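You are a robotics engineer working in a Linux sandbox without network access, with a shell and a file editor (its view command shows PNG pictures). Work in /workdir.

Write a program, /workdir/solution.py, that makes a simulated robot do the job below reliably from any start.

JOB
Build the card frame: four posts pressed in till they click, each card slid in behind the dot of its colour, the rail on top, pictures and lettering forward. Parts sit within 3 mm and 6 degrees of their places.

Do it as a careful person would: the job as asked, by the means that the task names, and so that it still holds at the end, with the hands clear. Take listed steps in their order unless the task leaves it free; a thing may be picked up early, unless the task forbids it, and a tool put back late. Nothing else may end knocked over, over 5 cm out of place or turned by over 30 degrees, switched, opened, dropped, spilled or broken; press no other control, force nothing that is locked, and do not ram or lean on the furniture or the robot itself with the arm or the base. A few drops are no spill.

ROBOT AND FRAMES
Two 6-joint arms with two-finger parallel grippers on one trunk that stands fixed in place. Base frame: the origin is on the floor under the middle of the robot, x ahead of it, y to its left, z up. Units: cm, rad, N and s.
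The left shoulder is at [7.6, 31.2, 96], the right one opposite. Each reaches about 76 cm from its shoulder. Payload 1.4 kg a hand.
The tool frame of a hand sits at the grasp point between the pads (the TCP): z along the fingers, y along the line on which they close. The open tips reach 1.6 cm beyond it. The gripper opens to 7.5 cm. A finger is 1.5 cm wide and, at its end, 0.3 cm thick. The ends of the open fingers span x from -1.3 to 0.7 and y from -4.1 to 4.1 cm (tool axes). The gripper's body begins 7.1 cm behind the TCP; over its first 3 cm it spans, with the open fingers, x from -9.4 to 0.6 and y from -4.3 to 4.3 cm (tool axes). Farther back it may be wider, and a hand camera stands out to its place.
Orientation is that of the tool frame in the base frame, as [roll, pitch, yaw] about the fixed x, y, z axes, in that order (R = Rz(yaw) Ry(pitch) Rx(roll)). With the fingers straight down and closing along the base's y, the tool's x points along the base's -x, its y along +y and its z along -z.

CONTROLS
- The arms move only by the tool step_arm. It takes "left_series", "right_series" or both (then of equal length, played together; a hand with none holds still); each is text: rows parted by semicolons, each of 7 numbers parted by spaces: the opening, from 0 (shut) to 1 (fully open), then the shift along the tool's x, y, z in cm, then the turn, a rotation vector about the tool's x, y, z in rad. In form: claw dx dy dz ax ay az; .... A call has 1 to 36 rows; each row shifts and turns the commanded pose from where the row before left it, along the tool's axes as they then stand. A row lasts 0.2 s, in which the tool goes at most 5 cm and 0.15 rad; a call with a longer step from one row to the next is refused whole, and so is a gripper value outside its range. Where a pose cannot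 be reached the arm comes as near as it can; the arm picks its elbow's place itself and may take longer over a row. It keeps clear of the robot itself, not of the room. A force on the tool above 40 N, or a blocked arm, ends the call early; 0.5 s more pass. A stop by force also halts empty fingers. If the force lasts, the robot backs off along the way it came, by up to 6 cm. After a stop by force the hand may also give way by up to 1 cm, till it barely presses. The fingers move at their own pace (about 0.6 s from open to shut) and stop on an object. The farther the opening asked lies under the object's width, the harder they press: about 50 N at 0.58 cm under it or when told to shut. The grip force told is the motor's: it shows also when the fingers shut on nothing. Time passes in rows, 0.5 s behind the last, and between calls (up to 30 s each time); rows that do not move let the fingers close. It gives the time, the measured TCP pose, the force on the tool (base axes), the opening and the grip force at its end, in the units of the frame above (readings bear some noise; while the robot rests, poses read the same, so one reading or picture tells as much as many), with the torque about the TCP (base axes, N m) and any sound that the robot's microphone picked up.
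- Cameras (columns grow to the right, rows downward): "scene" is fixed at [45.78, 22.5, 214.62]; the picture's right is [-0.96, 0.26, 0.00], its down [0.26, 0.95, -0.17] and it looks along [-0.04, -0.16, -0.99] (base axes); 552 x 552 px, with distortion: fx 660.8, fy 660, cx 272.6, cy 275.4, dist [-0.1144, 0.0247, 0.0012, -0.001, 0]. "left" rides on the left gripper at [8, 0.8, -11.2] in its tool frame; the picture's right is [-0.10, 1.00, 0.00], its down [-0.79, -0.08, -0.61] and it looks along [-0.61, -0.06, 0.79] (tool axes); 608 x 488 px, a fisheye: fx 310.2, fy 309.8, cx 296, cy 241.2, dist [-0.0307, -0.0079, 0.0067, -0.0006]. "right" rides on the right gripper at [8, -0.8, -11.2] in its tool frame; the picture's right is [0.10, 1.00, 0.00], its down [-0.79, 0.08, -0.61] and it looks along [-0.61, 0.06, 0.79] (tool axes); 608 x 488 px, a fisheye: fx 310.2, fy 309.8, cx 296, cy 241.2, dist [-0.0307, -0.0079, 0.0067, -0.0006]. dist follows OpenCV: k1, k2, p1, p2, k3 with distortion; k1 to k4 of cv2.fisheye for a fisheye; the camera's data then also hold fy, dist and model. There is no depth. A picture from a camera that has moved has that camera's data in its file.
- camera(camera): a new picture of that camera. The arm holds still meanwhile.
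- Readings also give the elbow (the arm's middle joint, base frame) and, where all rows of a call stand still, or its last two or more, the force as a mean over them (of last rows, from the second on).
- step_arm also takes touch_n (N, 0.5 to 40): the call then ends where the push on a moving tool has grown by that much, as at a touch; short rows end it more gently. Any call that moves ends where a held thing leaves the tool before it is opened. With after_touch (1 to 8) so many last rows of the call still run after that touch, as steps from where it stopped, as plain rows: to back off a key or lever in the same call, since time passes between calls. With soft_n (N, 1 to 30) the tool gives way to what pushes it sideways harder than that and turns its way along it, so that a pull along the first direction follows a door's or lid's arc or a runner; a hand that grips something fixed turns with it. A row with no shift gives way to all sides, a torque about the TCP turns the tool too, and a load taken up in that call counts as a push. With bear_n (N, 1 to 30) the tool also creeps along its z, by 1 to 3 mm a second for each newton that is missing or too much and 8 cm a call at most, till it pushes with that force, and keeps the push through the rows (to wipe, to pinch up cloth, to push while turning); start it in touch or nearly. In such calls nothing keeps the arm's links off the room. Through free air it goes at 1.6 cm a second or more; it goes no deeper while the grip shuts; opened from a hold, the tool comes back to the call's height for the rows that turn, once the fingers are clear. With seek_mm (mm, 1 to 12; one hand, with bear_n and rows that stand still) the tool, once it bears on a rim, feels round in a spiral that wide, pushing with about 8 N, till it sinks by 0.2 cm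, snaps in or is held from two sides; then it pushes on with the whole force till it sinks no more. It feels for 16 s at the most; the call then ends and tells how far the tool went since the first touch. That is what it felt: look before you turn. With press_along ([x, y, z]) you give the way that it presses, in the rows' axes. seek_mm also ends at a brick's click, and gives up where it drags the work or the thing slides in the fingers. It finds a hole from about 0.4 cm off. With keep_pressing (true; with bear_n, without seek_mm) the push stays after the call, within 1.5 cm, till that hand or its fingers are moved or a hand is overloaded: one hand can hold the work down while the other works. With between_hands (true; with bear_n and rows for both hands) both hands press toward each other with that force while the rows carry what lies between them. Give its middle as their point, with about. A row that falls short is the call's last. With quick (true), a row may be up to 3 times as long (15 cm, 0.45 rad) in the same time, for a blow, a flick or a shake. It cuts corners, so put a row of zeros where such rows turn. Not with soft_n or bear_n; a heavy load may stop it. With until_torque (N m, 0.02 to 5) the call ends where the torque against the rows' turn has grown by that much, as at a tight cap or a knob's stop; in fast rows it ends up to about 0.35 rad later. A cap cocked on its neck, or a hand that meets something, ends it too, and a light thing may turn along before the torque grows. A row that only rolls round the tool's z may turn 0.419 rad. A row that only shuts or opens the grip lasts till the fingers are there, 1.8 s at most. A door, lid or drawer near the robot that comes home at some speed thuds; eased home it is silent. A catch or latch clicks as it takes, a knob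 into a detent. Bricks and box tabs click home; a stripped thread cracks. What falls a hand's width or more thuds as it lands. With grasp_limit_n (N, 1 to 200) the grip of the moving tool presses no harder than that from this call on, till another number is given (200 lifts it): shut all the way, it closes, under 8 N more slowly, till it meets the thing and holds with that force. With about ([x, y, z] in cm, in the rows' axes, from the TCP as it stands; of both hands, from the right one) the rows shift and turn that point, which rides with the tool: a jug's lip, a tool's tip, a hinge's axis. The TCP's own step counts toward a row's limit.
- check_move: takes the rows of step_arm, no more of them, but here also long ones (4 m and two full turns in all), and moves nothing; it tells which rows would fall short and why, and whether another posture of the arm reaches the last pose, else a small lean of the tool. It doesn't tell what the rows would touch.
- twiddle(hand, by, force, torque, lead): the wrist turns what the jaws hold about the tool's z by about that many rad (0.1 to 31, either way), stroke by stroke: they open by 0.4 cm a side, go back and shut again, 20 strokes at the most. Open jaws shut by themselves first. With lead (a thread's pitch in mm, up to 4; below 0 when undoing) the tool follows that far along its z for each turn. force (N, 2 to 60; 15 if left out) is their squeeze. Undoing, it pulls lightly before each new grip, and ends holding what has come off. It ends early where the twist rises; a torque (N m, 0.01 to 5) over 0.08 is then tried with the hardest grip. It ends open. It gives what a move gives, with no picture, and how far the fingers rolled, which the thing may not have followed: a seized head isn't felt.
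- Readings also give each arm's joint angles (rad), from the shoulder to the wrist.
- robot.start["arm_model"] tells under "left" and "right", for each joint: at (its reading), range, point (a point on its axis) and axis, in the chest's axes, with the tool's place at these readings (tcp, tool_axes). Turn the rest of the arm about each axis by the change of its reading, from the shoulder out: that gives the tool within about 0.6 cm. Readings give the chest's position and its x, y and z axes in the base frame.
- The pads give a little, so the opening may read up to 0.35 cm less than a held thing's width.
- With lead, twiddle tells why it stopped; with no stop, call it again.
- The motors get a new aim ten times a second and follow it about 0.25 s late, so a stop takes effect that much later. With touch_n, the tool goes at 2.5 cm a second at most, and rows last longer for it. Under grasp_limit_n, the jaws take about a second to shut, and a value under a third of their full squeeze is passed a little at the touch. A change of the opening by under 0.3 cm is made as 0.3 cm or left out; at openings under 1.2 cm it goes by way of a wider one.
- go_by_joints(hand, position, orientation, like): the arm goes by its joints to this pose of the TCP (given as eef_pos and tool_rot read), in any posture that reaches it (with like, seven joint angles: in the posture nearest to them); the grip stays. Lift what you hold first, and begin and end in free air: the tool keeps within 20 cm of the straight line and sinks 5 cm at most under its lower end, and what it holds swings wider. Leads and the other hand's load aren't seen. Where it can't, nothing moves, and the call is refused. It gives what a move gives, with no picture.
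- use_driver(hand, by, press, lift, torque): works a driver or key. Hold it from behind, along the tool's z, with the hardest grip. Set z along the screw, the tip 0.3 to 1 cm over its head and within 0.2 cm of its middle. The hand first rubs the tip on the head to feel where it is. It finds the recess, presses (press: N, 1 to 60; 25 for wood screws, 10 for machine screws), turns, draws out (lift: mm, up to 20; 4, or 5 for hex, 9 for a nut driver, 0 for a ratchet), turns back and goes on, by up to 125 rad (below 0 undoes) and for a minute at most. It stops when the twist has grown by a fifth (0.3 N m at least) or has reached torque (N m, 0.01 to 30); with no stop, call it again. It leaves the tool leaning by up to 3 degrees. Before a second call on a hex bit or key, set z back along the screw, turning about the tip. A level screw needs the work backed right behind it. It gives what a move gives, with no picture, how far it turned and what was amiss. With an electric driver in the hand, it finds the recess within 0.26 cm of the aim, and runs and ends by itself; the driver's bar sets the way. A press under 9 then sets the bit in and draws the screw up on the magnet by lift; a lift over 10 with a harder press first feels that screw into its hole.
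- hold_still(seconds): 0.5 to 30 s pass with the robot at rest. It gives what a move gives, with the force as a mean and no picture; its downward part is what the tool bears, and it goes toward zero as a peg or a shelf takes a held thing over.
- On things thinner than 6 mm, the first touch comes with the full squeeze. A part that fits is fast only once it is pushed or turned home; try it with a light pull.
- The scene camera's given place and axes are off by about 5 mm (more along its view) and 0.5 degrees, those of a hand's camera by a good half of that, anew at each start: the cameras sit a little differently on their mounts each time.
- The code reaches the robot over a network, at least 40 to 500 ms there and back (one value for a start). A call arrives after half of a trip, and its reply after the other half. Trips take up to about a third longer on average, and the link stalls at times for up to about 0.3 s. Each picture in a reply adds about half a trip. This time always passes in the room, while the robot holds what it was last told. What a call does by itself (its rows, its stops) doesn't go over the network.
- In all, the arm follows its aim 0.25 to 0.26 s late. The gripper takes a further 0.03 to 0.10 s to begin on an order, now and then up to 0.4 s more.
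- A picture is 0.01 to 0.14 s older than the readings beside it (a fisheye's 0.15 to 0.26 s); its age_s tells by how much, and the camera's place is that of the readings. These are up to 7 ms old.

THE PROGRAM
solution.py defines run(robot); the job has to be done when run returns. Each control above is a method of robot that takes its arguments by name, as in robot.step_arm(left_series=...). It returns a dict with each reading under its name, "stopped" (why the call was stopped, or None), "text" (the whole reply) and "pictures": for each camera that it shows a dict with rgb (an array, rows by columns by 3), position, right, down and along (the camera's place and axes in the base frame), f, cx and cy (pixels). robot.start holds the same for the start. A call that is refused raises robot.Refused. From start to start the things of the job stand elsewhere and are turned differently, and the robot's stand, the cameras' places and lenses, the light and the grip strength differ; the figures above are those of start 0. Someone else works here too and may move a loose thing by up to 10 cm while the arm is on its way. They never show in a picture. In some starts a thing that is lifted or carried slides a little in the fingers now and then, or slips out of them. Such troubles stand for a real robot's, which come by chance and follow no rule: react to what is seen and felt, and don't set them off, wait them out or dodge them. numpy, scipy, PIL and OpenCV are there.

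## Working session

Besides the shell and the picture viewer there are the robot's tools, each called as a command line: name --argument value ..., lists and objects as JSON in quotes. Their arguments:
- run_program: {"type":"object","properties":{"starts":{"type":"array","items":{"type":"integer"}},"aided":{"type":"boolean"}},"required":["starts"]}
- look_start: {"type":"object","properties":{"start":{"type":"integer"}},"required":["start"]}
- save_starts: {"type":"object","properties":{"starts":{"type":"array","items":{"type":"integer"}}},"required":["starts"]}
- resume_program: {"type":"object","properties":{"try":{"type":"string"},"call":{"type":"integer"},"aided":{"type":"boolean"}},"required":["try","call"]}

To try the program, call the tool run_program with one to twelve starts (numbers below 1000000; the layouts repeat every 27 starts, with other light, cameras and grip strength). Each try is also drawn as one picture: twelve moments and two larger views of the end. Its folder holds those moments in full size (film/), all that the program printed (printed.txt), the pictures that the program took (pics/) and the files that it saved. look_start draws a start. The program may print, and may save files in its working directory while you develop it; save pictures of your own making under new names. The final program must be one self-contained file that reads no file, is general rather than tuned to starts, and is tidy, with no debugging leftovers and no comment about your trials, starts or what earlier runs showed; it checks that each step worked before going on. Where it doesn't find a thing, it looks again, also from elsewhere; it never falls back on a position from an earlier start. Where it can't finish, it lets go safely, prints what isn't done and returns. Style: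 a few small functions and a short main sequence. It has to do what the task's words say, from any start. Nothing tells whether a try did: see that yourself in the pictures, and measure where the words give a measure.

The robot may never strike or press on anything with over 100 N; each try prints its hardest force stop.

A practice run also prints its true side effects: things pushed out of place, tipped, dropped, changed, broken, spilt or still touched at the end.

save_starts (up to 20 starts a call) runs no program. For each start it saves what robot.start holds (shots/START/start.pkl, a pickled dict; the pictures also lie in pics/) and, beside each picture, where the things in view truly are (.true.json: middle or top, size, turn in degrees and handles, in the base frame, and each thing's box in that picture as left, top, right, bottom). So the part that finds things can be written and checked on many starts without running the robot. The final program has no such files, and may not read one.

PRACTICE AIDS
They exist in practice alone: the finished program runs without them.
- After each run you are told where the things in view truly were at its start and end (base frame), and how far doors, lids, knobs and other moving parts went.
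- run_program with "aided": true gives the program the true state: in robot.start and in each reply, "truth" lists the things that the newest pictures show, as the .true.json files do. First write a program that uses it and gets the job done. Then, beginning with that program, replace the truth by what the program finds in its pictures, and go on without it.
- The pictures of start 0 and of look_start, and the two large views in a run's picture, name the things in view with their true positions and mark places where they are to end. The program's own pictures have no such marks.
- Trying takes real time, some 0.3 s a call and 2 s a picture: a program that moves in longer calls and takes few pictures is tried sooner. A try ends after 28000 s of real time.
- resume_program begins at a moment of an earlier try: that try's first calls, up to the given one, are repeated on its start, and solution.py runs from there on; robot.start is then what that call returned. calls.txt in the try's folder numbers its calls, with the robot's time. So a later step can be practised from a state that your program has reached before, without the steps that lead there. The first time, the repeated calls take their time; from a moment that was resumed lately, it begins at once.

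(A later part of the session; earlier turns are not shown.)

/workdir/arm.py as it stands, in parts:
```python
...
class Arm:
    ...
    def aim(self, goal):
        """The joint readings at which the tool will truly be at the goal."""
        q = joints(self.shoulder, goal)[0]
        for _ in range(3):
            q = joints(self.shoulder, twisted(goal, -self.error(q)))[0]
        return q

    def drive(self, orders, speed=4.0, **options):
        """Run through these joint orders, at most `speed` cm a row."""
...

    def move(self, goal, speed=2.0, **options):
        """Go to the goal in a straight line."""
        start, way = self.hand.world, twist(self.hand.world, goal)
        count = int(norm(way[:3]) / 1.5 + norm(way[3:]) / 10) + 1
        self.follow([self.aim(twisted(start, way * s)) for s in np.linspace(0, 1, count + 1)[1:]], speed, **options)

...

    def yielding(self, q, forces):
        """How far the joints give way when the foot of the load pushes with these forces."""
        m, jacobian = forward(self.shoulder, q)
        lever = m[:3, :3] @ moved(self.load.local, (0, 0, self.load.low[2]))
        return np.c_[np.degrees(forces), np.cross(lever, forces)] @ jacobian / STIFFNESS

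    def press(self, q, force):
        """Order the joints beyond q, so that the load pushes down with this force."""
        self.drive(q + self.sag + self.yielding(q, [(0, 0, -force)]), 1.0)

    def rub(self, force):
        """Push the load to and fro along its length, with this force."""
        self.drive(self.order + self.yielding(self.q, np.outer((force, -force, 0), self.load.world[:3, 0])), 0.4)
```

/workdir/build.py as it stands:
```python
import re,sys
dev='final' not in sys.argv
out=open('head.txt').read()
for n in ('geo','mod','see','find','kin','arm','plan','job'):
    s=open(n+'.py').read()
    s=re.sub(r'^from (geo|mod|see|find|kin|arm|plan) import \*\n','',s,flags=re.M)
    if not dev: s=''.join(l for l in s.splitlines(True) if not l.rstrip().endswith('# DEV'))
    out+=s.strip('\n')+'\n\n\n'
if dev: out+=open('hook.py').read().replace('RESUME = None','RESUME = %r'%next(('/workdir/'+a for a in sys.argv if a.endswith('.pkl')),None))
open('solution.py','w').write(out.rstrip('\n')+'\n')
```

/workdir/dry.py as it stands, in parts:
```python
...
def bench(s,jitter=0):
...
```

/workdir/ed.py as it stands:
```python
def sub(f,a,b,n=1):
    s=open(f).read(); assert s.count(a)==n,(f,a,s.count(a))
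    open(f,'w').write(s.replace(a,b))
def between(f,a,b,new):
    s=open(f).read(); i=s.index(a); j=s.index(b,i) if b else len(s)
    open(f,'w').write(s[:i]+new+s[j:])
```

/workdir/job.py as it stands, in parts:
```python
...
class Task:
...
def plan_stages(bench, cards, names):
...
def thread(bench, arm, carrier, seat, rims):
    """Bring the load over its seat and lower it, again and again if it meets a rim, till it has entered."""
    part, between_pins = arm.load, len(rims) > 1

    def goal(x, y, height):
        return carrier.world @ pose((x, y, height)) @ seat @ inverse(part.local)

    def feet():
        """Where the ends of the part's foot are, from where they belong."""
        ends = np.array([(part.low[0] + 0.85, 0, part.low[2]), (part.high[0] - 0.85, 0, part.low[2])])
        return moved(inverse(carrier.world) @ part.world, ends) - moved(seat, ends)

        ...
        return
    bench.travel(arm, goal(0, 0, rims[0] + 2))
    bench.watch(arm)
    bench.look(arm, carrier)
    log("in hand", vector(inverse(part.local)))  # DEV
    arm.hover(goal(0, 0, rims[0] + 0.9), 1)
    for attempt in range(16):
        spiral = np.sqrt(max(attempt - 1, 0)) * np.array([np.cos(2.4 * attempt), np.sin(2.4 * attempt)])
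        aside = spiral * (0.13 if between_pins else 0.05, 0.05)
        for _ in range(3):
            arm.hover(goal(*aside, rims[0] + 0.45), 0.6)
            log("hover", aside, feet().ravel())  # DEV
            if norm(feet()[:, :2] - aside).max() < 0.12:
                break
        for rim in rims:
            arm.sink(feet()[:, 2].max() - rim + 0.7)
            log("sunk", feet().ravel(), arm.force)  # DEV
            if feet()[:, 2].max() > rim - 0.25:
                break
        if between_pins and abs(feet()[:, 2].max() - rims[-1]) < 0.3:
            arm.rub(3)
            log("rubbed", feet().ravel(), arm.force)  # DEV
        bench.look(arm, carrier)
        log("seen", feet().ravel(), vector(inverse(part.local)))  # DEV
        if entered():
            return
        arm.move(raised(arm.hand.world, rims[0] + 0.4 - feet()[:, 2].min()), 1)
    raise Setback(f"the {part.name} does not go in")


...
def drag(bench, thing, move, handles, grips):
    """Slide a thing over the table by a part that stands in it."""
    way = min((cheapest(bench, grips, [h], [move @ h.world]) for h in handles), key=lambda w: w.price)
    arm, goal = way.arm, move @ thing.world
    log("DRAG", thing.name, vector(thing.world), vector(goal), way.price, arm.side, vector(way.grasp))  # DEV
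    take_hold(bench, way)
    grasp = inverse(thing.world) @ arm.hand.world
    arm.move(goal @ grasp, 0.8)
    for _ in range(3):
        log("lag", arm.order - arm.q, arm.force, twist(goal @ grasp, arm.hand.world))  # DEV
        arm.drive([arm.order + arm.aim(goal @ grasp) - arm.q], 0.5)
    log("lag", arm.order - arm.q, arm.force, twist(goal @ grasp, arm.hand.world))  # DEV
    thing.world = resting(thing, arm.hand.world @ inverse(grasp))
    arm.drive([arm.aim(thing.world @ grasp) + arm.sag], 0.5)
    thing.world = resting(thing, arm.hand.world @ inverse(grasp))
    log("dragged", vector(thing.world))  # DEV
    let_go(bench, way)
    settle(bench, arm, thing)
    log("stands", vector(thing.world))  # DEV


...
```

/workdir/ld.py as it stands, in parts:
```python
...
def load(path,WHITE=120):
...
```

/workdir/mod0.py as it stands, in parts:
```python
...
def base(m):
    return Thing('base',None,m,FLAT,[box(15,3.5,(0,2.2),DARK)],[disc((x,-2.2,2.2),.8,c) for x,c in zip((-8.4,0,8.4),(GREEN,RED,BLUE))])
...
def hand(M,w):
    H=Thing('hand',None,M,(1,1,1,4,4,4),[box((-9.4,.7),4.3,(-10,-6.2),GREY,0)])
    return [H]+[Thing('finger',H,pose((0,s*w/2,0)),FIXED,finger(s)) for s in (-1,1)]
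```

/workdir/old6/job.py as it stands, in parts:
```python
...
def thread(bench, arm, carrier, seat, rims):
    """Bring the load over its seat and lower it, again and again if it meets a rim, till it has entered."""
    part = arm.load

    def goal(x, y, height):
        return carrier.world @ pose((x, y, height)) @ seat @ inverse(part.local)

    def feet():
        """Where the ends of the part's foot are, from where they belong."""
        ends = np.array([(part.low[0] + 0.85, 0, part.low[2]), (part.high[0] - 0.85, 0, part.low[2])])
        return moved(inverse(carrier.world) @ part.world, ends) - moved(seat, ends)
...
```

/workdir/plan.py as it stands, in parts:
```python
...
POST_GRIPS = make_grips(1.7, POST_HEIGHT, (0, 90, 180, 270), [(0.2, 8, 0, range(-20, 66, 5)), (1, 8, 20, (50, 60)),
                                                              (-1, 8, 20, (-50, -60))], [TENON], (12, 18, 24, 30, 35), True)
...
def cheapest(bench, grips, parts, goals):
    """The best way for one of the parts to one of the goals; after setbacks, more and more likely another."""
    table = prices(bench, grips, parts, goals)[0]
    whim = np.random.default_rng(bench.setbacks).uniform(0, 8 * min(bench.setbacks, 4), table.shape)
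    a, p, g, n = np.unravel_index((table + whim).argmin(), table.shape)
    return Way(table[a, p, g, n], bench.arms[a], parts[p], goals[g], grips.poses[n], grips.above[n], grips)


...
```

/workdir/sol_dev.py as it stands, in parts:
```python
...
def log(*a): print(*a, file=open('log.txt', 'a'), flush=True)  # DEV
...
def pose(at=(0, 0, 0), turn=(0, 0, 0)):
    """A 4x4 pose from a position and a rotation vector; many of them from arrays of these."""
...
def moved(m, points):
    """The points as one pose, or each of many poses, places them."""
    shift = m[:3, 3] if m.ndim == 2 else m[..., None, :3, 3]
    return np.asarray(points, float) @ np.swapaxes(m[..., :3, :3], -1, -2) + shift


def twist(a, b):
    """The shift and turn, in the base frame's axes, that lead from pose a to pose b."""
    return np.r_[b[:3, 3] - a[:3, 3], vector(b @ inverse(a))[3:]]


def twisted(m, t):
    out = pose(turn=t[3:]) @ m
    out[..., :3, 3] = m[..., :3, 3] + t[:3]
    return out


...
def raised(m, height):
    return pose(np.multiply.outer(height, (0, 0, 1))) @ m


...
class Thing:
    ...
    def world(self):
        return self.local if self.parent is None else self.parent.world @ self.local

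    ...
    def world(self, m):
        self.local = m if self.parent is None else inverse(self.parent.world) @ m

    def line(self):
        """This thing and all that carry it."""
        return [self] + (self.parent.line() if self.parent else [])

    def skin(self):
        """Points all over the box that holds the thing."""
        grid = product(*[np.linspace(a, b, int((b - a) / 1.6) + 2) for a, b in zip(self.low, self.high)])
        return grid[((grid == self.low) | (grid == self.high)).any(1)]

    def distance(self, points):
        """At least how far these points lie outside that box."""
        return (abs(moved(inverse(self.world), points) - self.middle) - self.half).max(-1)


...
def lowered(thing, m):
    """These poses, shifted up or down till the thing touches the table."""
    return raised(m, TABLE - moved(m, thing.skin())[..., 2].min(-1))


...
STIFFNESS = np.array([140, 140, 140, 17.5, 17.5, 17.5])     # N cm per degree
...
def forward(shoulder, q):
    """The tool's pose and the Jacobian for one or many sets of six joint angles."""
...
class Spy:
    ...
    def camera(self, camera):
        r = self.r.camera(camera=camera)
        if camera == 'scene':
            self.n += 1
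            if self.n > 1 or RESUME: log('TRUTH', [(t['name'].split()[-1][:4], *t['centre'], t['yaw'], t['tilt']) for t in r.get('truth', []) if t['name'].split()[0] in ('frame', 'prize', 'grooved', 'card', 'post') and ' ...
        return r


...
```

```bash
cd /workdir && python3 sm.py 025; grep -v "^miss\|^hold" runs/025_start26/log.txt | cut -c1-150 | head -90
```

```text
runs/025_start26 | B8.4 r p4:. z0.07 t654 | G-8.4 r p8:... z-0.02 t744 | RAIL0.0 l p6:... z0.04 t809
TRUTH [('base', 37.9, -9.7, 76.1, -86.0, 0), ('card', 54.9, -36.5, 81.1, -81.0, 0), ('card', 37.9, -9.7, 82.3, -86.0, 0), ('card', 43.1, -38.5, 81.1, 
look 1 None t0 0.85 1405
KEEP state_602.pkl
KEEP state_602.pkl
TASK the blue card 8.4 right 4.026331076305404 [ -0.3   0.    8.2   0.  170.    0. ] t 602.0
look 2 r t606 0.76 399 card 0.79 123 s0.79 jump [ 0.05 -0.    0.4  -0.23 -0.22 -0.42]
look 3 r t611 0.81 360 card 0.80 114 s0.80 jump [-0.03 -0.07 -0.04 -0.01 -0.32  0.07]
width 0.6
look 4 r t618 0.79 325 jump [ 0.06 -0.03  0.06 -0.06  0.44 -0.16]
grasp off [-0.01 -0.02  0.15  0.66  0.09  0.13]
look 5 r t624 0.84 582 base 0.98 104 s0.89 card 0.80 125 s0.81 jump [ 0.11 -0.15 -0.1   0.24 -0.23 -0.24]
look 6 l t627 0.88 1507 base 0.92 209 s0.87 card 0.92 88 s0.93 jump [-0.11 -0.08  0.05  0.38 -0.1   0.23]
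in hand [ -0.13   0.03   7.9    0.02 170.53   0.09]
hover [0. 0.] [ 0.05  0.15 12.03  0.05  0.16 12.01]
hover [0. 0.] [ 0.05  0.12 12.13  0.05  0.1  12.15]
hover [0. 0.] [-0.05 -0.04 12.05 -0.05 -0.06 12.04]
sunk [-0.05  0.02 10.89 -0.05  0.02 10.89] [ 0.  -0.3  1. ]
sunk [-0.07  0.01  9.81 -0.07  0.02  9.81] [ 0.6 -0.1  0.5]
look 7 r t641 0.82 572 base 0.96 100 s0.85 card 0.78 116 s0.79 jump [-0.03 -0.    0.01  0.01 -0.22  0.14]
look 8 l t627 0.87 1464 base 0.90 209 s0.87 card 0.88 87 s0.88 jump [-0.01 -0.   -0.    0.01 -0.01 -0.  ]
seen [-0.19 -0.02  9.88 -0.19  0.01  9.82] [ -0.08   0.03   7.87  -0.01 169.97   0.3 ]
press 3 [-0.16 -0.07  0.06  0.22  0.11  0.11] [-1.3  0.   0.1]
press 7 [-0.16 -0.1   0.02  0.28  0.11  0.11] [0.4 0.9 3.2]
look 9 r t654 0.82 494 card 0.72 51 s0.74 jump [-0.03  0.13 -0.05  0.17  0.08  0.12]
look 10 l t627 0.85 1343 card 0.82 47 s0.84 jump [-0.    0.   -0.01  0.   -0.01 -0.  ]
placed [ 0.   -0.05  0.07 -0.1  -0.03 -0.18]
KEEP state_654.pkl
KEEP state_654.pkl
TASK the green card -8.4 right 7.6251502692785 [   0.3    -0.      8.2  -179.32    0.     15.69] t 654.2
look 11 r t666 0.85 419 card 0.88 99 s0.89 jump [ 0.08  0.07  0.05  0.14 -0.14 -0.19]
look 12 r t669 0.90 360 card 0.93 99 s0.93 jump [-0.07 -0.02 -0.09  0.14  0.18 -0.14]
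width 0.6
look 13 r t676 0.81 383 jump [ 0.01 -0.23 -0.   -0.06  0.02 -0.1 ]
grasp off [ 0.29 -0.02  0.21 -0.27 -0.16  0.17]
look 14 r t682 0.85 726 base 0.97 105 s0.89 card 0.81 125 s0.81 jump [-0.22 -0.18 -0.17 -0.17  0.55  0.03]
look 15 l t685 0.86 1362 base 0.95 195 s0.83 card 0.89 92 s0.89 jump [-0.12  0.04  0.03 -0.09 -0.07  0.06]
in hand [  0.45   0.02   7.78 179.29   0.16 -15.13]
hover [0. 0.] [ 0.08  0.07 11.93  0.08  0.05 11.95]
sunk [ 0.04  0.14 11.    0.04  0.11 11.01] [4.3 5.6 0.8]
sunk [-0.08  0.18 10.41 -0.08  0.17 10.37] [2.1 2.2 4.8]
rubbed [-0.93  0.49 10.49 -0.93  0.56 10.3 ] [-3.6 -2.9 -2.1]
look 16 r t700 0.86 698 base 0.95 89 s0.87 card 0.83 122 s0.83 jump [ 0.1   0.18  0.16  0.15 -0.34  0.07]
look 17 l t685 0.86 1324 base 0.96 195 s0.83 card 0.86 92 s0.87 jump [-0.   -0.    0.02  0.02  0.04 -0.01]
seen [-1.13  0.66 10.56 -1.14  0.74 10.38] [  0.48   0.01   7.87 179.17   0.13 -15.62]
hover [-0.  0.] [-0.08  0.13 12.02 -0.08  0.13 12.  ]
hover [-0.  0.] [ 0.06  0.02 12.04  0.06  0.02 12.07]
sunk [ 0.02  0.03 10.98  0.02  0.03 11.  ] [2.8 2.5 0.7]
sunk [-0.05  0.09 10.49 -0.05  0.1  10.44] [1.7 2.4 4.8]
rubbed [-0.36  0.24 10.56 -0.37  0.28 10.44] [ 0.2 -0.4  1.3]
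look 18 r t716 0.84 715 base 0.97 100 s0.88 card 0.78 121 s0.78 jump [ 0.06 -0.15 -0.05 -0.16  0.05 -0.04]
look 19 l t685 0.86 1318 base 0.96 195 s0.83 card 0.87 90 s0.88 jump [-0.01 -0.01 -0.02 -0.01 -0.04  0.01]
seen [-0.08  0.33 10.48 -0.08  0.35 10.43] [  0.44  -0.01   7.85 179.02   0.34 -16.39]
hover [ 0.01 -0.05] [-0.1  -0.06 12.04 -0.1  -0.06 12.02]
sunk [-0.11 -0.08 10.89 -0.11 -0.08 10.87] [ 1.9  1.8 -0.1]
sunk [-0.12 -0.03 10.4  -0.12 -0.02 10.34] [2.1 1.  3.1]
rubbed [-0.01 -0.09 10.1  -0.01 -0.04 10.06] [2.2 1.9 0.1]
look 20 r t730 0.85 707 base 0.97 101 s0.88 card 0.81 116 s0.82 jump [ 0.03 -0.03 -0.04 -0.1  -0.04 -0.12]
look 21 l t685 0.86 1312 base 0.96 195 s0.83 card 0.86 86 s0.86 jump [ 0.03 -0.01  0.01  0.01  0.05 -0.01]
seen [ 0.02 -0.05 10.08  0.02 -0.03 10.04] [  0.42  -0.01   7.84 179.     0.62 -16.21]
press 3 [ 0.03 -0.07  0.06  0.09 -0.15 -0.08] [-2.8 -2.1 -0.6]
press 7 [ 0.   -0.11 -0.02 -0.03 -0.1  -0.07] [-1.4 -0.3  3.1]
look 22 r t744 0.86 580 card 0.87 49 s0.88 jump [-0.11  0.07 -0.14 -0.01  0.05  0.1 ]
look 23 l t685 0.83 1247 card 0.89 37 s0.90 jump [ 0.   -0.01 -0.01 -0.   -0.01  0.02]
placed [ 0.01  0.03 -0.02 -0.1  -0.04  0.08]
KEEP state_744.pkl
KEEP state_744.pkl
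TASK the rail 0.0 left 6.0188569594697325 [  0.   0.   2.   0. 155.   0.] t 685.1
look 24 l t752 0.88 451 rail 0.95 154 s0.95 jump [-0.05 -0.03 -0.13 -0.44  0.4   0.02]
look 25 l t755 0.87 403 rail 0.91 141 s0.92 jump [-0.01  0.01  0.04 -0.08  0.04  0.1 ]
width 2.34
look 26 l t762 0.82 385 jump [ 0.05 -0.   -0.01 -0.04 -0.03 -0.13]
grasp off [ 0.11  0.    0.14  0.33  0.02 -0.23]
look 27 l t770 0.69 297 base 0.97 38 s0.97 rail 0.60 110 s0.53 jump [-0.02 -0.19 -0.12 -0.05 -0.    0.18]
look 28 r t773 0.85 1238 base 0.94 184 s0.85 rail 0.84 161 s0.83 jump [-0.   -0.13  0.04 -0.22  0.06 -0.09]
in hand [ -0.05  -0.     1.83  -0.09 154.98  -0.1 ]
hover [0. 0.] [-0.1  -0.02  1.99 -0.11  0.09  2.25]
hover [0. 0.] [-0.02  0.02  1.8  -0.02  0.03  1.83]
sunk [ 0.01 -0.    1.04  0.01  0.08  1.2 ] [ 3.1 -2.7  6.7]
look 29 l t783 0.72 292 base 0.98 39 s0.98 rail 0.65 108 s0.56 jump [-0.16 -0.02  0.05 -0.1   0.17 -0.13]
look 30 r t773 0.86 1175 base 0.94 184 s0.86 rail 0.84 170 s0.84 jump [-0.01  0.05  0.04 -0.04  0.04 -0.03]
seen [ 0.04 -0.13  1.21  0.04 -0.12  1.17] [ -0.04  -0.01   1.81  -0.15 154.5   -0.19]
hover [-0.  0.] [-0.03 -0.04  1.23 -0.03 -0.06  1.12]
sunk [ 0.07  0.03  1.    0.07 -0.02  0.95] [-0.1  0.6  1. ]
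look 31 l t789 0.71 289 base 0.97 39 s0.97 rail 0.63 109 s0.55 jump [ 0.    0.06  0.02 -0.04  0.01  0.01]
look 32 r t773 0.86 1173 base 0.95 184 s0.86 rail 0.85 181 s0.85 jump [ 0.    0.04  0.01 -0.03  0.02 -0.01]
seen [ 0.06  0.04  0.98  0.06 -0.02  0.99] [ -0.06  -0.     1.83  -0.18 154.56  -0.29]
hover [ 0.   -0.05] [-0.02 -0.    1.73 -0.02 -0.08  1.71]
sunk [ 0.03  0.02  0.44  0.03 -0.05  0.44] [ 0.3 -1.2 -0.4]
look 33 l t796 0.74 283 base 0.98 39 s0.98 rail 0.66 107 s0.57 jump [ 0.01  0.03 -0.09  0.04 -0.1   0.06]
look 34 r t773 0.87 1056 base 0.94 184 s0.87 rail 0.85 181 s0.85 jump [ 0.01  0.02 -0.07  0.04 -0.09  0.01]
```

```bash
cd /workdir && cat > e.py <<'EOF'
from ed import *
between('arm.py','    def yielding(self, q, forces):',None,'''    def press(self, q, force):
        """Order the joints beyond q, so that the foot of the load pushes down with this force."""
        m, jacobian = forward(self.shoulder, q)
        lever, push = m[:3, :3] @ moved(self.load.local, (0, 0, self.load.low[2])), (0, 0, -force)
        self.drive([q + self.sag + np.r_[np.degrees(push), np.cross(lever, push)] @ jacobian / STIFFNESS], 1.0)
''')
sub('job.py','''        if between_pins and abs(feet()[:, 2].max() - rims[-1]) < 0.3:
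            arm.rub(3)
            log("rubbed", feet().ravel(), arm.force)  # DEV
''','')
sub('job.py','part, between_pins = arm.load, len(rims) > 1','part = arm.load')
sub('job.py','aside = spiral * (0.13 if between_pins else 0.05, 0.05)','aside = spiral * (0.11 if part in bench.cards else 0.05, 0.05)')
EOF
python3 e.py && cat > t41.py <<'EOF'
import sys
sys.argv=sys.argv[:1]
from dry import *
rng=np.random.default_rng(0)
res=[]
for s in (3,9,5,11,26,14):
    b=bench(s); plan_stages(b,b.cards,'abc')
    p=b.posts[0]; row=[]
    while len(row)<16:
        lie=p.lies[rng.integers(2)]
        at=(b.edge+rng.uniform(2,22),rng.uniform(-20,35),0)
        p.parent=None; p.local=lowered(p,pose(at,(0,0,rng.uniform(0,360)))@lie@pose(-p.middle))
        if min(t.distance(moved(p.world,p.skin())).min() for t in b.things if t is not p)<0.3: continue
        ws=[cheapest(b,POST_GRIPS,[p],b.base.world@t.seats) for t in b.stages[0]]
        row.append('%d/%d'%(min(w.price for w in ws),max(w.price for w in ws)))
    print(s,round(b.edge),' '.join(row),flush=True)
EOF
python3 t41.py
```

```text
3 36 199/327 112/284 152/382 484/692 409/577 143/143 204/204 362/535 562/568 911/1059 157/321 372/446 149/389 86/86 246/246 549/569
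9 41 253/389 572/782 410/668 348/557 518/733 506/666 566/729 320/603 1005/1206 1174/1443 811/1012 410/507 49/266 895/1096 472/633 145/467
5 35 781/925 361/362 54/272 65/232 585/585 297/441 66/78 557/661 290/290 46/200 158/375 85/85 42/43 186/187 115/259 109/109
11 34 71/430 182/543 101/276 226/673 166/260 53/169 122/392 110/380 42/430 466/538 42/430 407/677 113/113 42/430 149/531 182/544
26 36 920/1130 267/725 469/1181 45/45 465/675 360/846 42/713 156/512 156/713 734/944 623/833 755/1124 84/84 569/569 318/1030 42/42
14 39 603/1056 77/453 134/392 1355/1355 599/974 675/988 277/486 74/74 569/624 312/480 569/841 276/567 440/521 365/486 248/358 1261/1274
```

```bash
cd /workdir && sed -n 41,56p runs/024_start26/log.txt | cut -c1-220; sed -n 84,96p runs/024_start26/calls.txt; cat > solution.py <<'EOF'
import cv2, numpy as np
def run(robot):
    for c in ('right','left','scene'):
        r=robot.camera(camera=c)
        cv2.imwrite('probe_%s.png'%c, np.asarray(r['pictures'][c]['rgb'])[:,:,2::-1])
        print(c,[(t['name'],t['centre'],t['yaw'],t['tilt']) for t in r.get('truth',[]) if 'post' in t['name'] or 'base' in t['name']])
EOF
```

```text
KEEP state_88.pkl
shift base 654.5725706822561 61.254343049108826 [-15.   -1.5 -16. ] 115.6302889038428 [ -7.5  -3.  -16. ]
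look 14 l t98 0.90 957 jump [ 0.11  0.1   0.04 -0.82 -0.38  0.62]
spots 814 0.0
ASIDE [38.5  40.   75.    0.    0.   86.77] 3.179394210783292 [  0.   0.   2.   0. 160.   0.]
look 15 l t108 0.71 439 rail 0.58 153 s0.54 jump [-0.15  0.11 -0.23  0.23 -0.16 -0.12]
miss [-0.33 -0.37  0.35  0.44 -0.03 -0.5 ]
look 16 l t111 0.64 386 rail 0.48 156 s0.43 (rail 0.48 156) jump [ 0.03  0.01  0.04 -0.08 -0.02 -0.14]
SETBACK the rail is not where it was
KEEP state_111.pkl
TRUTH [('base', 53.3, -9.5, 76.1, -75.0, 0), ('card', 54.9, -36.5, 81.1, -81.0, 0), ('card', 48.6, -35.2, 81.1, -81.0, 0), ('card', 43.1, -38.5, 81.1, -81.0, 0), ('rail', 38.1, -10.6, 75.8, -93.0, 0), ('post', 45.0, 24.2
find rail [0.68 0.94 0.9  0.94 0.54 0.58 0.54 0.58 0.58 0.62 0.66 0.7  0.51 0.59 0.52 0.56 0.45 0.5 ]
look 17 None t0 0.86 1447
look 18 r t123 0.87 1381 jump [-0.07  0.02 -0.04  0.03 -0.04  0.01]
plate -1 49 42 0.52676934 0.2274884
KEEP state_123.pkl
84 184.8 s camera
85 187.3 s step_arm
86 189.5 s step_arm
87 190.9 s step_arm
88 196.3 s step_arm
89 198.2 s step_arm
90 199.4 s step_arm
91 200.6 s step_arm
92 202.6 s step_arm
93 204.0 s step_arm
94 206.2 s step_arm
95 206.5 s camera
96 208.0 s step_arm
```

resume_program --try "024_start26" --call 88 --aided true

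```text
start 26: the program ran to its end; ended at 198 s after 3 calls; force stops 0; side effects: frame post is still touched; picture: runs/026_start26/film.png
truly, at the start (base frame, cm): frame base middle [53.3, -9.5, 76.1], turned -75.0 degrees; prize card middle [54.9, -36.5, 81.1], turned -81.0 degrees; prize card middle [48.6, -35.2, 81.1], turned -81.0 degrees; prize card middle [43.1, -38.5, 81.1], turned -81.0 degrees; frame rail middle [38.1, -10.6, 75.8], turned -93.0 degrees; grooved post middle [45.0, 24.2, 82.4], turned -118.0 degrees; grooved post middle [53.8, 19.5, 82.4], turned -118.0 degrees; grooved post middle [42.4, 19.2, 82.4], turned -118.0 degrees; grooved post middle [51.2, 14.6, 82.4], turned -118.0 degrees; card holder middle [48.8, -36.3, 76.3], turned -81.0 degrees; block battery middle [63.5, -23.5, 75.8], turned -90.0 degrees; post holder middle [48.1, 19.4, 76.1], turned -118.0 degrees; battery tester test button middle [67.7, -14.0, 77.8], slid to -0.0 (shut 0.0, open 0.3); plastic drawer tag middle [62.0, -33.0, 75.3], turned -90.0 degrees; colored pencil middle [69.0, 1.4, 83.3], turned 0.0 degrees; block battery middle [68.5, -23.5, 75.8], turned -90.0 degrees
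truly, at the end (base frame, cm): frame base middle [45.1, -10.1, 76.7], turned -76.0 degrees; prize card middle [54.9, -36.5, 81.1], turned -81.0 degrees; prize card middle [48.6, -35.2, 81.1], turned -81.0 degrees; prize card middle [43.1, -38.5, 81.1], turned -81.0 degrees; frame rail middle [49.2, 39.8, 75.8], turned -63.0 degrees; grooved post middle [45.0, 24.2, 82.4], turned -118.0 degrees; grooved post middle [53.8, 19.5, 82.4], turned -118.0 degrees; grooved post middle [43.0, -6.4, 82.9], turned 104.0 degrees; grooved post middle [51.2, 14.6, 82.4], turned -118.0 degrees; post holder middle [48.1, 19.4, 76.1], turned -118.0 degrees; battery tester test button middle [67.7, -14.0, 77.8], slid to -0.0 (shut 0.0, open 0.3); block battery middle [63.5, -23.5, 75.8], turned -90.0 degrees; colored pencil middle [69.0, 1.4, 83.3], turned 0.0 degrees; colored pencil middle [71.5, -2.9, 83.3], turned 0.0 degrees; card holder middle [48.8, -36.3, 76.3], turned -81.0 degrees; pencil cup middle [71.5, 0.0, 79.0], turned 0.0 degrees
truly, parts that move: battery tester test button slides from 0 (shut) to 3 (open) mm: -0 at the start, -0 to -0 on the way, -0 at the end; tag printer clear button slides from 0 (shut) to 3 (open) mm: -0 at the start, -0 to -0 on the way, -0 at the end; paint mixer run button slides from 0 (shut) to 3 (open) mm: -0 at the start, -0 to -0 on the way, -0 at the end; mixer cup turns from 0 (shut) to 360 (open) degrees: 0 at the start, 0 to 0 on the way, 0 at the end
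right [('frame base', [45.2, -10.1, 76.7], -76.0, 11), ('grooved post', [45.0, 24.2, 82.4], -118.0, 0), ('grooved post', [53.8, 19.5, 82.4], -118.0, 0), ('grooved post', [43.1, -6.3, 82.9], 104.0, 11), ('grooved post', [51.2, 14.6, 82.4], -118.0, 0), ('post holder', [48.1, 19.4, 76.1], -118.0, 0)]
left [('frame base', [45.1, -10.1, 76.7], -76.0, 11), ('grooved post', [45.0, 24.2, 82.4], -118.0, 0), ('grooved post', [53.8, 19.5, 82.4], -118.0, 0), ('grooved post', [43.0, -6.4, 82.9], 104.0, 11), ('grooved post', [51.2, 14.6, 82.4], -118.0, 0), ('post holder', [48.1, 19.4, 76.1], -118.0, 0)]
scene [('frame base', [45.1, -10.1, 76.7], -76.0, 11), ('grooved post', [45.0, 24.2, 82.4], -118.0, 0), ('grooved post', [53.8, 19.5, 82.4], -118.0, 0), ('grooved post', [43.0, -6.4, 82.9], 104.0, 11), ('grooved post', [51.2, 14.6, 82.4], -118.0, 0), ('post holder', [48.1, 19.4, 76.1], -118.0, 0)]
```

```bash
cd /workdir && grep -A12 "^DRAG" runs/024_start26/log.txt | head -30 | cut -c1-220; echo; grep -h "^DRAG\|^lag\|^dragged\|^stands" runs/024_start{3,9,11,14,23}/log.txt | cut -c1-200 | awk '/^lag/{n++; if(n%4!=0) next} {print}'
```

```text
DRAG base [ 53.25  -9.44  75.     0.     0.   -74.68] [ 38.25 -10.94  75.    -0.    -0.   -90.68] 3.5330417706754926 right [  -0.     -0.2     4.5  -116.4   116.4    20.53]
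look 25 r t179 0.91 881 post 0.97 98 s0.97 jump [-0.05  0.13 -0.07  0.    0.24  0.14]
miss [-0.02 -0.16  1.08  0.47 -0.27  0.09]
look 26 r t184 0.92 650 post 0.98 65 s0.98 jump [ 0.25 -0.17  0.07  0.07  0.27 -0.37]
miss [ 0.06 -0.09  0.31  0.19 -0.17 -0.1 ]
width 1.62
lag [ 0.26 -1.64  1.2   4.41  1.97 -4.02] [7.2 3.7 0.3] [ 2.19  0.56  0.02 -0.64 -4.61  2.85]
lag [-0.06 -1.43  0.93  4.04  3.24 -4.85] [ 5.8  3.9 -2.2] [-0.13 -0.36  0.03 -1.51 -0.4   0.76]
lag [-0.31 -1.17  0.56  3.66  4.38 -5.59] [ 3.6  1.6 -1.8] [-0.17 -0.39  0.01 -1.41 -0.28  0.63]
lag [-0.52 -0.88  0.16  3.42  5.51 -6.02] [ 4.9  0.6 -2.5] [-0.11 -0.36  0.03 -1.22 -0.4   0.31]
dragged [ 38.36 -11.62  75.    -0.    -0.   -89.31]
look 27 r t206 0.52 1220 base 0.06 269 s0.16 (base 0.17 366) jump [-0.07  0.15  0.01 -0.19 -0.03  0.02]
SETBACK the base is not where it was
--
DRAG base [ 42.48 -11.09  75.     0.     0.   -77.68] [ 37.98  -6.59  75.    -0.    -0.   -93.68] 5.625 right [  -0.     -0.2     4.5  -110.4   110.4    29.58]
look 29 r t219 0.91 1011 post 0.96 97 s0.96 jump [-0.03 -0.1  -0.08  0.16 -0.11  0.38]
miss [-0.22  0.   -0.09 -0.17  0.22  0.38]
look 30 r t224 0.92 888 post 0.99 61 s0.99 jump [ 0.03  0.04  0.04  0.03 -0.09  0.19]
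miss [ 0.08 -0.12  0.06 -0.09  0.07  0.02]
width 1.62
lag [ 1.4   0.75 -0.97 -0.66  1.15 -0.66] [-0.8 -6.5  2. ] [ 0.44 -1.43 -0.03 -1.96 -0.   -1.18]
lag [ 1.58  0.53 -0.55 -2.09  2.42 -0.19] [-0.4 -6.6  0.9] [ 0.08 -0.6  -0.02 -1.48 -0.04 -1.04]
lag [ 1.57  0.31 -0.13 -3.19  3.43  0.17] [ 0.7 -4.7  2.2] [ 0.03 -0.36 -0.01 -1.13 -0.06 -0.66]
lag [ 1.56  0.18  0.1  -3.96  4.37  0.29] [ 0.1 -3.9  2.7] [ 0.04 -0.33 -0.   -1.03 -0.19 -0.42]
dragged [ 38.16  -7.4   75.    -0.    -0.   -94.44]
look 31 r t243 0.89 1233 base 0.96 254 s0.96 jump [-0.04 -0.07 -0.14 -0.09 -0.05 -0.06]
stands [ 38.13  -7.34  75.    -0.    -0.   -94.01]
--
DRAG base [ 38.03  -7.38  75.    -0.    -0.   -94.02] [ 38.03 -10.38  75.    -0.    -0.   -86.02] 0.625 right [ -0.2   0.    4.5   0.  160.    0. ]
look 53 r t403 0.89 580 post 0.91 107 s0.92 (rail 0.40 40) jump [ 0.08 -0.24 -0.01  0.05 -0.06 -0.11]

DRAG base [ 48.89   6.69  75.    -0.    -0.   -95.13] [ 36.89   6.69  75.     0.     0.   -87.13] 0.625 left [  -0.     -0.2     4.5  -116.4   116.4    20.53]
lag [-0.89  0.62  0.7   4.28 -4.33 -1.99] [ 0.8  2.  -0.3] [-0.86  0.13  0.03  0.05  1.67  0.44]
dragged [ 36.37   6.86  75.     0.    -0.   -86.12]
stands [ 36.58   7.17  75.     0.    -0.   -85.26]
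DRAG card holder [ 49.9  -16.29  75.    -0.    -0.   -93.35] [  46.4   -17.29   75.     -0.     -0.   -111.35] 0.0 right [   0.3    -0.      8.2  -178.46    0.     23.49]
lag [ 0.67  0.65  0.49  4.29  2.3  -0.69] [ 1.  -0.9  0.8] [ 0.17 -0.01  0.3   0.27 -0.43 -0.57]
dragged [  46.97  -17.4    75.      0.     -0.   -111.96]
stands [  46.94  -17.21   75.      0.     -0.   -112.43]
DRAG base [ 56.72  -1.97  75.     0.     0.   -85.05] [ 43.22  -3.47  75.    -0.    -0.   -93.05] 14.725135528905096 left [  0.     0.2    4.5  104.09 104.09 -37.89]
lag [-2.16 -0.67  0.29  3.75 -3.91 -2.97] [ 4.2  3.6 -0.6] [ 0.17  0.03  0.23 -0.25 -0.44  0.25]
dragged [ 43.78  -3.27  75.     0.    -0.   -91.65]
stands [ 44.22  -2.94  75.     0.    -0.   -89.91]
DRAG base [ 44.22  -2.83  75.     0.    -0.   -89.72] [ 42.72  -4.33  75.     0.    -0.   -89.72] 0.625 left [  0.     0.2    4.5  116.4  116.4  -20.53]
lag [-2.15  0.14  0.83 -0.5  -4.77 -1.11] [3.1 3.9 1.1] [ 0.12  0.22  0.07  0.85 -0.81  0.79]
dragged [ 43.34  -3.65  75.     0.     0.   -88.28]
stands [ 43.3   -3.72  75.     0.     0.   -87.39]
DRAG base [ 49.46 -14.34  75.    -0.    -0.   -92.61] [ 47.96 -15.84  75.    -0.    -0.   -92.61] 0.625 right [  -0.     -0.2     4.5  -116.4   116.4    20.53]
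lag [-0.29 -0.45  0.99  4.14 -1.64 -0.39] [ 3.1  1.5 -0.6] [ 0.22 -0.08  0.06  0.64 -0.37 -0.3 ]
dragged [ 48.33 -15.62  75.     0.     0.   -92.85]
stands [ 48.28 -15.59  75.     0.     0.   -93.09]
DRAG base [  51.93    1.21   75.     -0.     -0.   -102.95] [ 39.93  -3.29  75.     0.     0.   -86.95] 5.625 left [  0.     0.2    4.5  110.4  110.4  -29.58]
lag [-2.   -0.58  0.86  4.59 -5.91 -1.7 ] [ 6.3 -0.9  1.3] [ 0.16 -0.22  0.25 -0.39 -0.5  -0.31]
dragged [ 40.43  -3.22  75.     0.    -0.   -86.52]
stands [ 40.54  -2.71  75.     0.    -0.   -85.99]
DRAG card holder [ 46.86 -26.21  75.     0.     0.   -86.88] [  44.76  -27.21   75.     -0.     -0.   -104.88] 1.1696786754908817 right [   0.3    -0.      8.2  -178.46    0.     23.49]
lag [-0.05  0.77  0.76  3.8   2.08 -2.15] [ 1.3 -0.3  1.2] [ 0.49 -0.03  0.25 -0.43 -1.28 -0.13]
dragged [  45.74  -27.41   75.      0.     -0.   -104.92]
stands [  45.61  -27.41   75.      0.     -0.   -104.26]
DRAG base [  59.21    1.35   75.     -0.     -0.   -102.26] [ 44.21  -1.65  75.    -0.    -0.   -94.26] 13.410588976741034 left [  -0.     -0.2     4.5  -104.09  104.09   37.89]
lag [-2.48 -1.02  0.96  3.47 -5.2  -2.32] [ 5.9  2.9 -0.4] [ 0.12 -0.08  0.2  -0.13 -0.2  -0.23]
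dragged [ 44.61  -1.5   75.     0.    -0.   -93.46]
stands [ 44.8   -1.12  75.     0.    -0.   -92.51]
DRAG card holder [ 51.84 -24.99  75.    -0.    -0.   -93.16] [  49.04  -25.99   75.     -0.     -0.   -111.16] 0.0 right [   0.3    -0.      8.2  -178.46    0.     23.49]
lag [ 0.44  0.55  0.51  3.88  1.42 -0.44] [ 2.3 -1.9  0.2] [ 0.13  0.02  0.23 -0.05 -0.42 -0.95]
dragged [  49.53  -26.16   75.      0.     -0.   -112.09]
stands [  49.51  -26.16   75.      0.     -0.   -112.23]
```

View /workdir/runs/026_start26/probe_right.png

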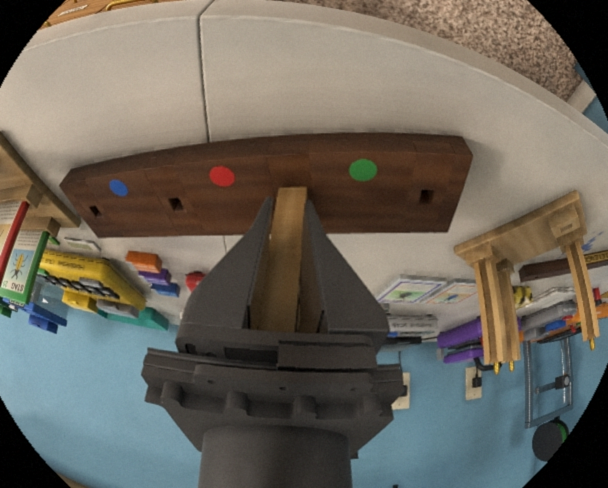

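```bash
cd /workdir && python3 -c "
import cv2,numpy as np
a=cv2.imread('runs/024_start26/026.jpg'); a=cv2.resize(a,(608,488)); b=cv2.imread('runs/026_start26/probe_scene.png')[32:520]
cv2.imwrite('v/a.png',np.hstack([a,b]))"; cat runs/026_start26/printed.txt | head -3 | cut -c1-100; ls runs/026_start26 runs/026_start26/pics | head -30
```

```text
right [('frame base', [45.2, -10.1, 76.7], -76.0, 11), ('grooved post', [45.0, 24.2, 82.4], -118.0, 
left [('frame base', [45.1, -10.1, 76.7], -76.0, 11), ('grooved post', [45.0, 24.2, 82.4], -118.0, 0
scene [('frame base', [45.1, -10.1, 76.7], -76.0, 11), ('grooved post', [45.0, 24.2, 82.4], -118.0, 
runs/026_start26:
calls.txt
film
film.png
pics
printed.txt
probe_left.png
probe_right.png
probe_scene.png
solution.py

runs/026_start26/pics:
115_right.json
115_right.png
116_left.json
116_left.png
117_scene.json
117_scene.png
```

View /workdir/v/a.png

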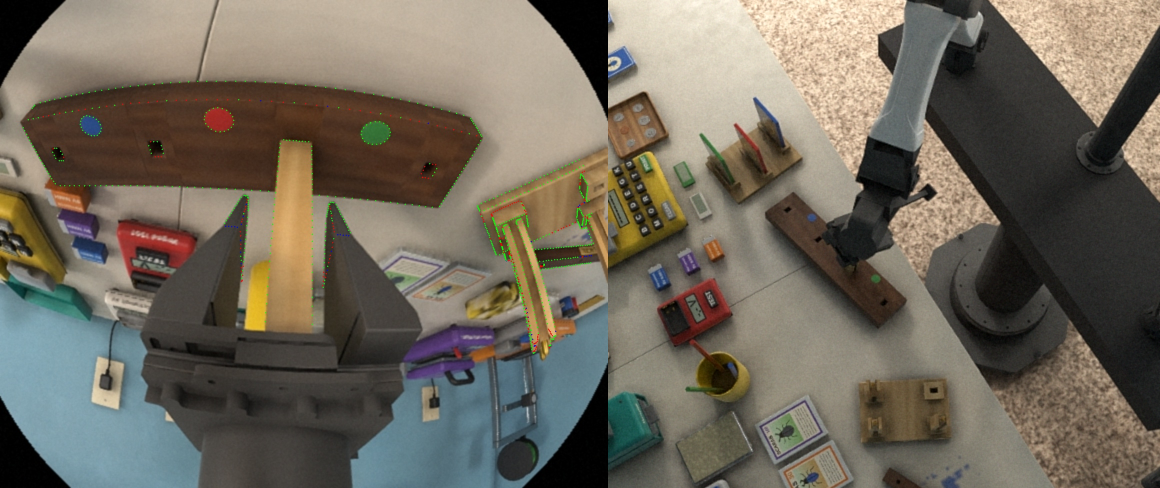

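```bash
cd /workdir && cat > e.py <<'EOF'
from ed import *
sub('arm.py','''    def move(self, goal, speed=2.0, **options):
        """Go to the goal in a straight line."""
        start, way = self.hand.world, twist(self.hand.world, goal)
''','''    def move(self, goal, speed=2.0, lift=0.0, **options):
        """Go to the goal in a straight line; aiming higher by `lift` takes up some of the weight of what is held."""
        start, way = raised(self.hand.world, lift), twist(self.hand.world, goal)
''')
sub('job.py','''    arm.move(goal @ grasp, 0.8)
    for _ in range(3):
        log("lag", arm.order - arm.q, arm.force, twist(goal @ grasp, arm.hand.world))  # DEV
        arm.drive([arm.order + arm.aim(goal @ grasp) - arm.q], 0.5)
''','''    arm.move(goal @ grasp, 0.8, lift=1.2 if thing is bench.base else 0)
    for _ in range(3):
        log("lag", arm.order - arm.q, arm.force, twist(goal @ grasp, arm.hand.world))  # DEV
        rest = twist(arm.hand.world, goal @ grasp) * (1, 1, 0, 0, 0, 1)
        arm.drive([arm.order + arm.aim(twisted(arm.hand.world, rest)) - arm.q], 0.5)
''')
EOF
python3 e.py; python3 build.py runs/024_start26/state_123.pkl; grep -n " 12[23]\.[0-9] s" runs/024_start26/calls.txt
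```

```text
58:58 123.8 s step_arm
```

resume_program --try "024_start26" --call 58 --aided true

```text
start 26: the program ran to its end; ended at 675 s after 288 calls; force stops 0; side effects: none; picture: runs/027_start26/film.png
truly, at the start (base frame, cm): frame base middle [53.3, -9.5, 76.1], turned -75.0 degrees; prize card middle [54.9, -36.5, 81.1], turned -81.0 degrees; prize card middle [48.6, -35.2, 81.1], turned -81.0 degrees; prize card middle [43.1, -38.5, 81.1], turned -81.0 degrees; frame rail middle [38.1, -10.6, 75.8], turned -93.0 degrees; grooved post middle [45.0, 24.2, 82.4], turned -118.0 degrees; grooved post middle [53.8, 19.5, 82.4], turned -118.0 degrees; grooved post middle [42.4, 19.2, 82.4], turned -118.0 degrees; grooved post middle [51.2, 14.6, 82.4], turned -118.0 degrees; card holder middle [48.8, -36.3, 76.3], turned -81.0 degrees; block battery middle [63.5, -23.5, 75.8], turned -90.0 degrees; post holder middle [48.1, 19.4, 76.1], turned -118.0 degrees; battery tester test button middle [67.7, -14.0, 77.8], slid to -0.0 (shut 0.0, open 0.3); plastic drawer tag middle [62.0, -33.0, 75.3], turned -90.0 degrees; colored pencil middle [69.0, 1.4, 83.3], turned 0.0 degrees; block battery middle [68.5, -23.5, 75.8], turned -90.0 degrees
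truly, at the end (base frame, cm): frame base middle [37.8, -12.3, 76.1], turned -93.0 degrees; prize card middle [38.2, -4.0, 82.3], turned -93.0 degrees; prize card middle [37.9, -12.3, 82.3], turned -93.0 degrees; prize card middle [37.4, -20.7, 82.3], turned -93.0 degrees; frame rail middle [37.8, -12.2, 88.5], turned -93.0 degrees; grooved post middle [38.4, 0.3, 82.5], turned -92.0 degrees; grooved post middle [37.2, -24.9, 82.5], turned -93.0 degrees; grooved post middle [38.0, -8.1, 82.5], turned 87.0 degrees; grooved post middle [37.6, -16.5, 82.5], turned -93.0 degrees; card holder middle [48.8, -36.3, 76.3], turned -81.0 degrees; post holder middle [48.0, 19.3, 76.1], turned -118.0 degrees
truly, parts that move: battery tester test button slides from 0 (shut) to 3 (open) mm: -0 at the start, -0 to -0 on the way, -0 at the end; tag printer clear button slides from 0 (shut) to 3 (open) mm: -0 at the start, -0 to -0 on the way, -0 at the end; paint mixer run button slides from 0 (shut) to 3 (open) mm: -0 at the start, -0 to -0 on the way, -0 at the end; tag printer print button slides from 0 (shut) to 3 (open) mm: -0 at the start, -0 to -0 on the way, -0 at the end; tag printer r button slides from 0 (shut) to 3 (open) mm: -0 at the start, -0 to -0 on the way, -0 at the end; tag printer o button slides from 0 (shut) to 3 (open) mm: -0 at the start, -0 to -0 on the way, -0 at the end
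Setback: the base is not where it was
```

```bash
cd /workdir && python3 sm.py 027; grep -h "^DRAG\|^lag\|^dragged\|^stands" runs/027_start26/log.txt | cut -c1-200
```

```text
runs/027_start26 | ASIDE | DRAG base | SETBACK the base is not where it was | DRAG base | P-12.6 l p0:. | P4.2 l p6:. | P12.6 l p21:.. | DRAG base | R-0.0 r p3:. z-0.20 t492 | B8.4 r p4:. z0.07 t547 | G-8.4 r p7:. z-0.08 t605 | RAIL0.0 l p11:. z0.01 t659
DRAG base [ 53.38  -9.45  75.     0.     0.   -74.72] [ 38.38 -10.95  75.    -0.    -0.   -90.72] 3.655520500972966 right [  -0.     -0.2     4.5  -116.4   116.4    20.53]
lag [ 0.41 -1.64  1.09  4.59  1.75 -4.62] [ 5.3  3.  -1.4] [ 2.02  0.35  1.04 -0.6  -4.31  3.38]
lag [ 0.19 -1.38  0.82  3.96  1.63 -4.81] [ 4.1  3.  -2.2] [-0.4  -0.1   1.03 -1.1  -3.73  0.46]
lag [-0.2  -0.68 -0.24  3.83  1.94 -4.12] [3.3 1.5 0. ] [-0.56 -0.17  1.01 -1.38 -3.55 -0.33]
lag [-0.34  0.09 -1.04  2.18  1.45 -3.12] [-0.3 -1.1 -2.6] [-0.95 -0.38  1.01 -1.68 -1.98 -0.61]
dragged [ 37.83 -11.54  75.    -0.    -0.   -89.3 ]
DRAG base [ 41.56 -11.16  75.     0.     0.   -77.4 ] [ 38.56  -6.66  75.    -0.    -0.   -93.4 ] 5.625 right [  -0.     -0.2     4.5  -110.4   110.4    29.58]
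lag [ 0.66 -0.4  -0.79 -1.26 -1.58  0.11] [-2.5 -5.1 -2.9] [-0.74 -0.77  0.18 -0.83  2.99 -0.58]
lag [ 0.53 -0.21 -0.98 -1.82 -1.41  0.7 ] [-3.2 -5.4 -2.8] [-0.25 -0.13  0.19 -1.08  3.24 -0.45]
lag [ 0.43  0.02 -1.27 -1.73 -1.37  0.78] [-2.3 -4.  -4.3] [-0.1  -0.01  0.23 -1.07  3.18  0.02]
lag [ 0.37 -0.1  -1.02 -1.98 -1.34  0.8 ] [-2.4 -3.7 -2.7] [-0.    0.04  0.24 -1.16  3.24  0.02]
dragged [ 38.48  -6.54  75.     0.     0.   -93.48]
stands [ 38.47  -6.45  75.     0.     0.   -92.9 ]
DRAG base [ 38.38  -6.45  75.     0.     0.   -92.96] [ 38.38 -12.45  75.     0.     0.   -92.96] 0.625 right [ -0.2   0.    4.5   0.  160.    0. ]
lag [-1.   -2.15  0.91  1.4  -0.   -0.32] [ 2.   3.7 -3.9] [-0.19  0.72  0.12  0.52  0.72  1.54]
lag [-1.   -1.72  0.31  1.18 -0.23 -0.86] [ 2.4  4.3 -2.5] [-0.36  0.02  0.13  0.71  0.92  0.52]
lag [-0.62 -1.16 -0.45  0.98 -0.4  -1.3 ] [ 1.3  2.6 -6.6] [-0.41 -0.2   0.14  0.84  1.18  0.03]
lag [-0.31 -0.6  -0.84  0.05 -0.32 -1.39] [-1.8  1.8 -5.1] [-0.49 -0.24  0.28  0.68  1.9  -0.23]
dragged [ 37.59 -12.39  75.     0.     0.   -92.84]
stands [ 37.84 -12.36  75.     0.     0.   -92.78]
```

```bash
cd /workdir && cat > solution.py <<'EOF'
import cv2, numpy as np
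from scipy.spatial.transform import Rotation as R
def run(robot):
    r=robot.start
    def show(tag,r):
        c=robot.camera(camera='right')
        cv2.imwrite('probe_%s.png'%tag, np.asarray(c['pictures']['right']['rgb'])[:,:,2::-1])
        print(tag,r['right_eef_pos'],r['right_tool_rot'],r['right_ft_force'],r['right_grip_width'],r['right_grasp_force'],[(t['centre'],t['yaw'],t['tilt']) for t in c.get('truth',[]) if 'base' in t['name']])
    show('0',r)
    for n,d in enumerate([(0,0,1),(0,0,1),(0,0,1),(-4,0,0),(-4,0,0),(-4,0,0)]):
        v=R.from_euler('xyz',r['right_tool_rot']).inv().apply(d)/5
        r=robot.step_arm(right_series=';'.join(['0 %f %f %f 0 0 0'%tuple(v)]*5))
        show(str(n+1),r)
EOF
```

```text
(no output)
```

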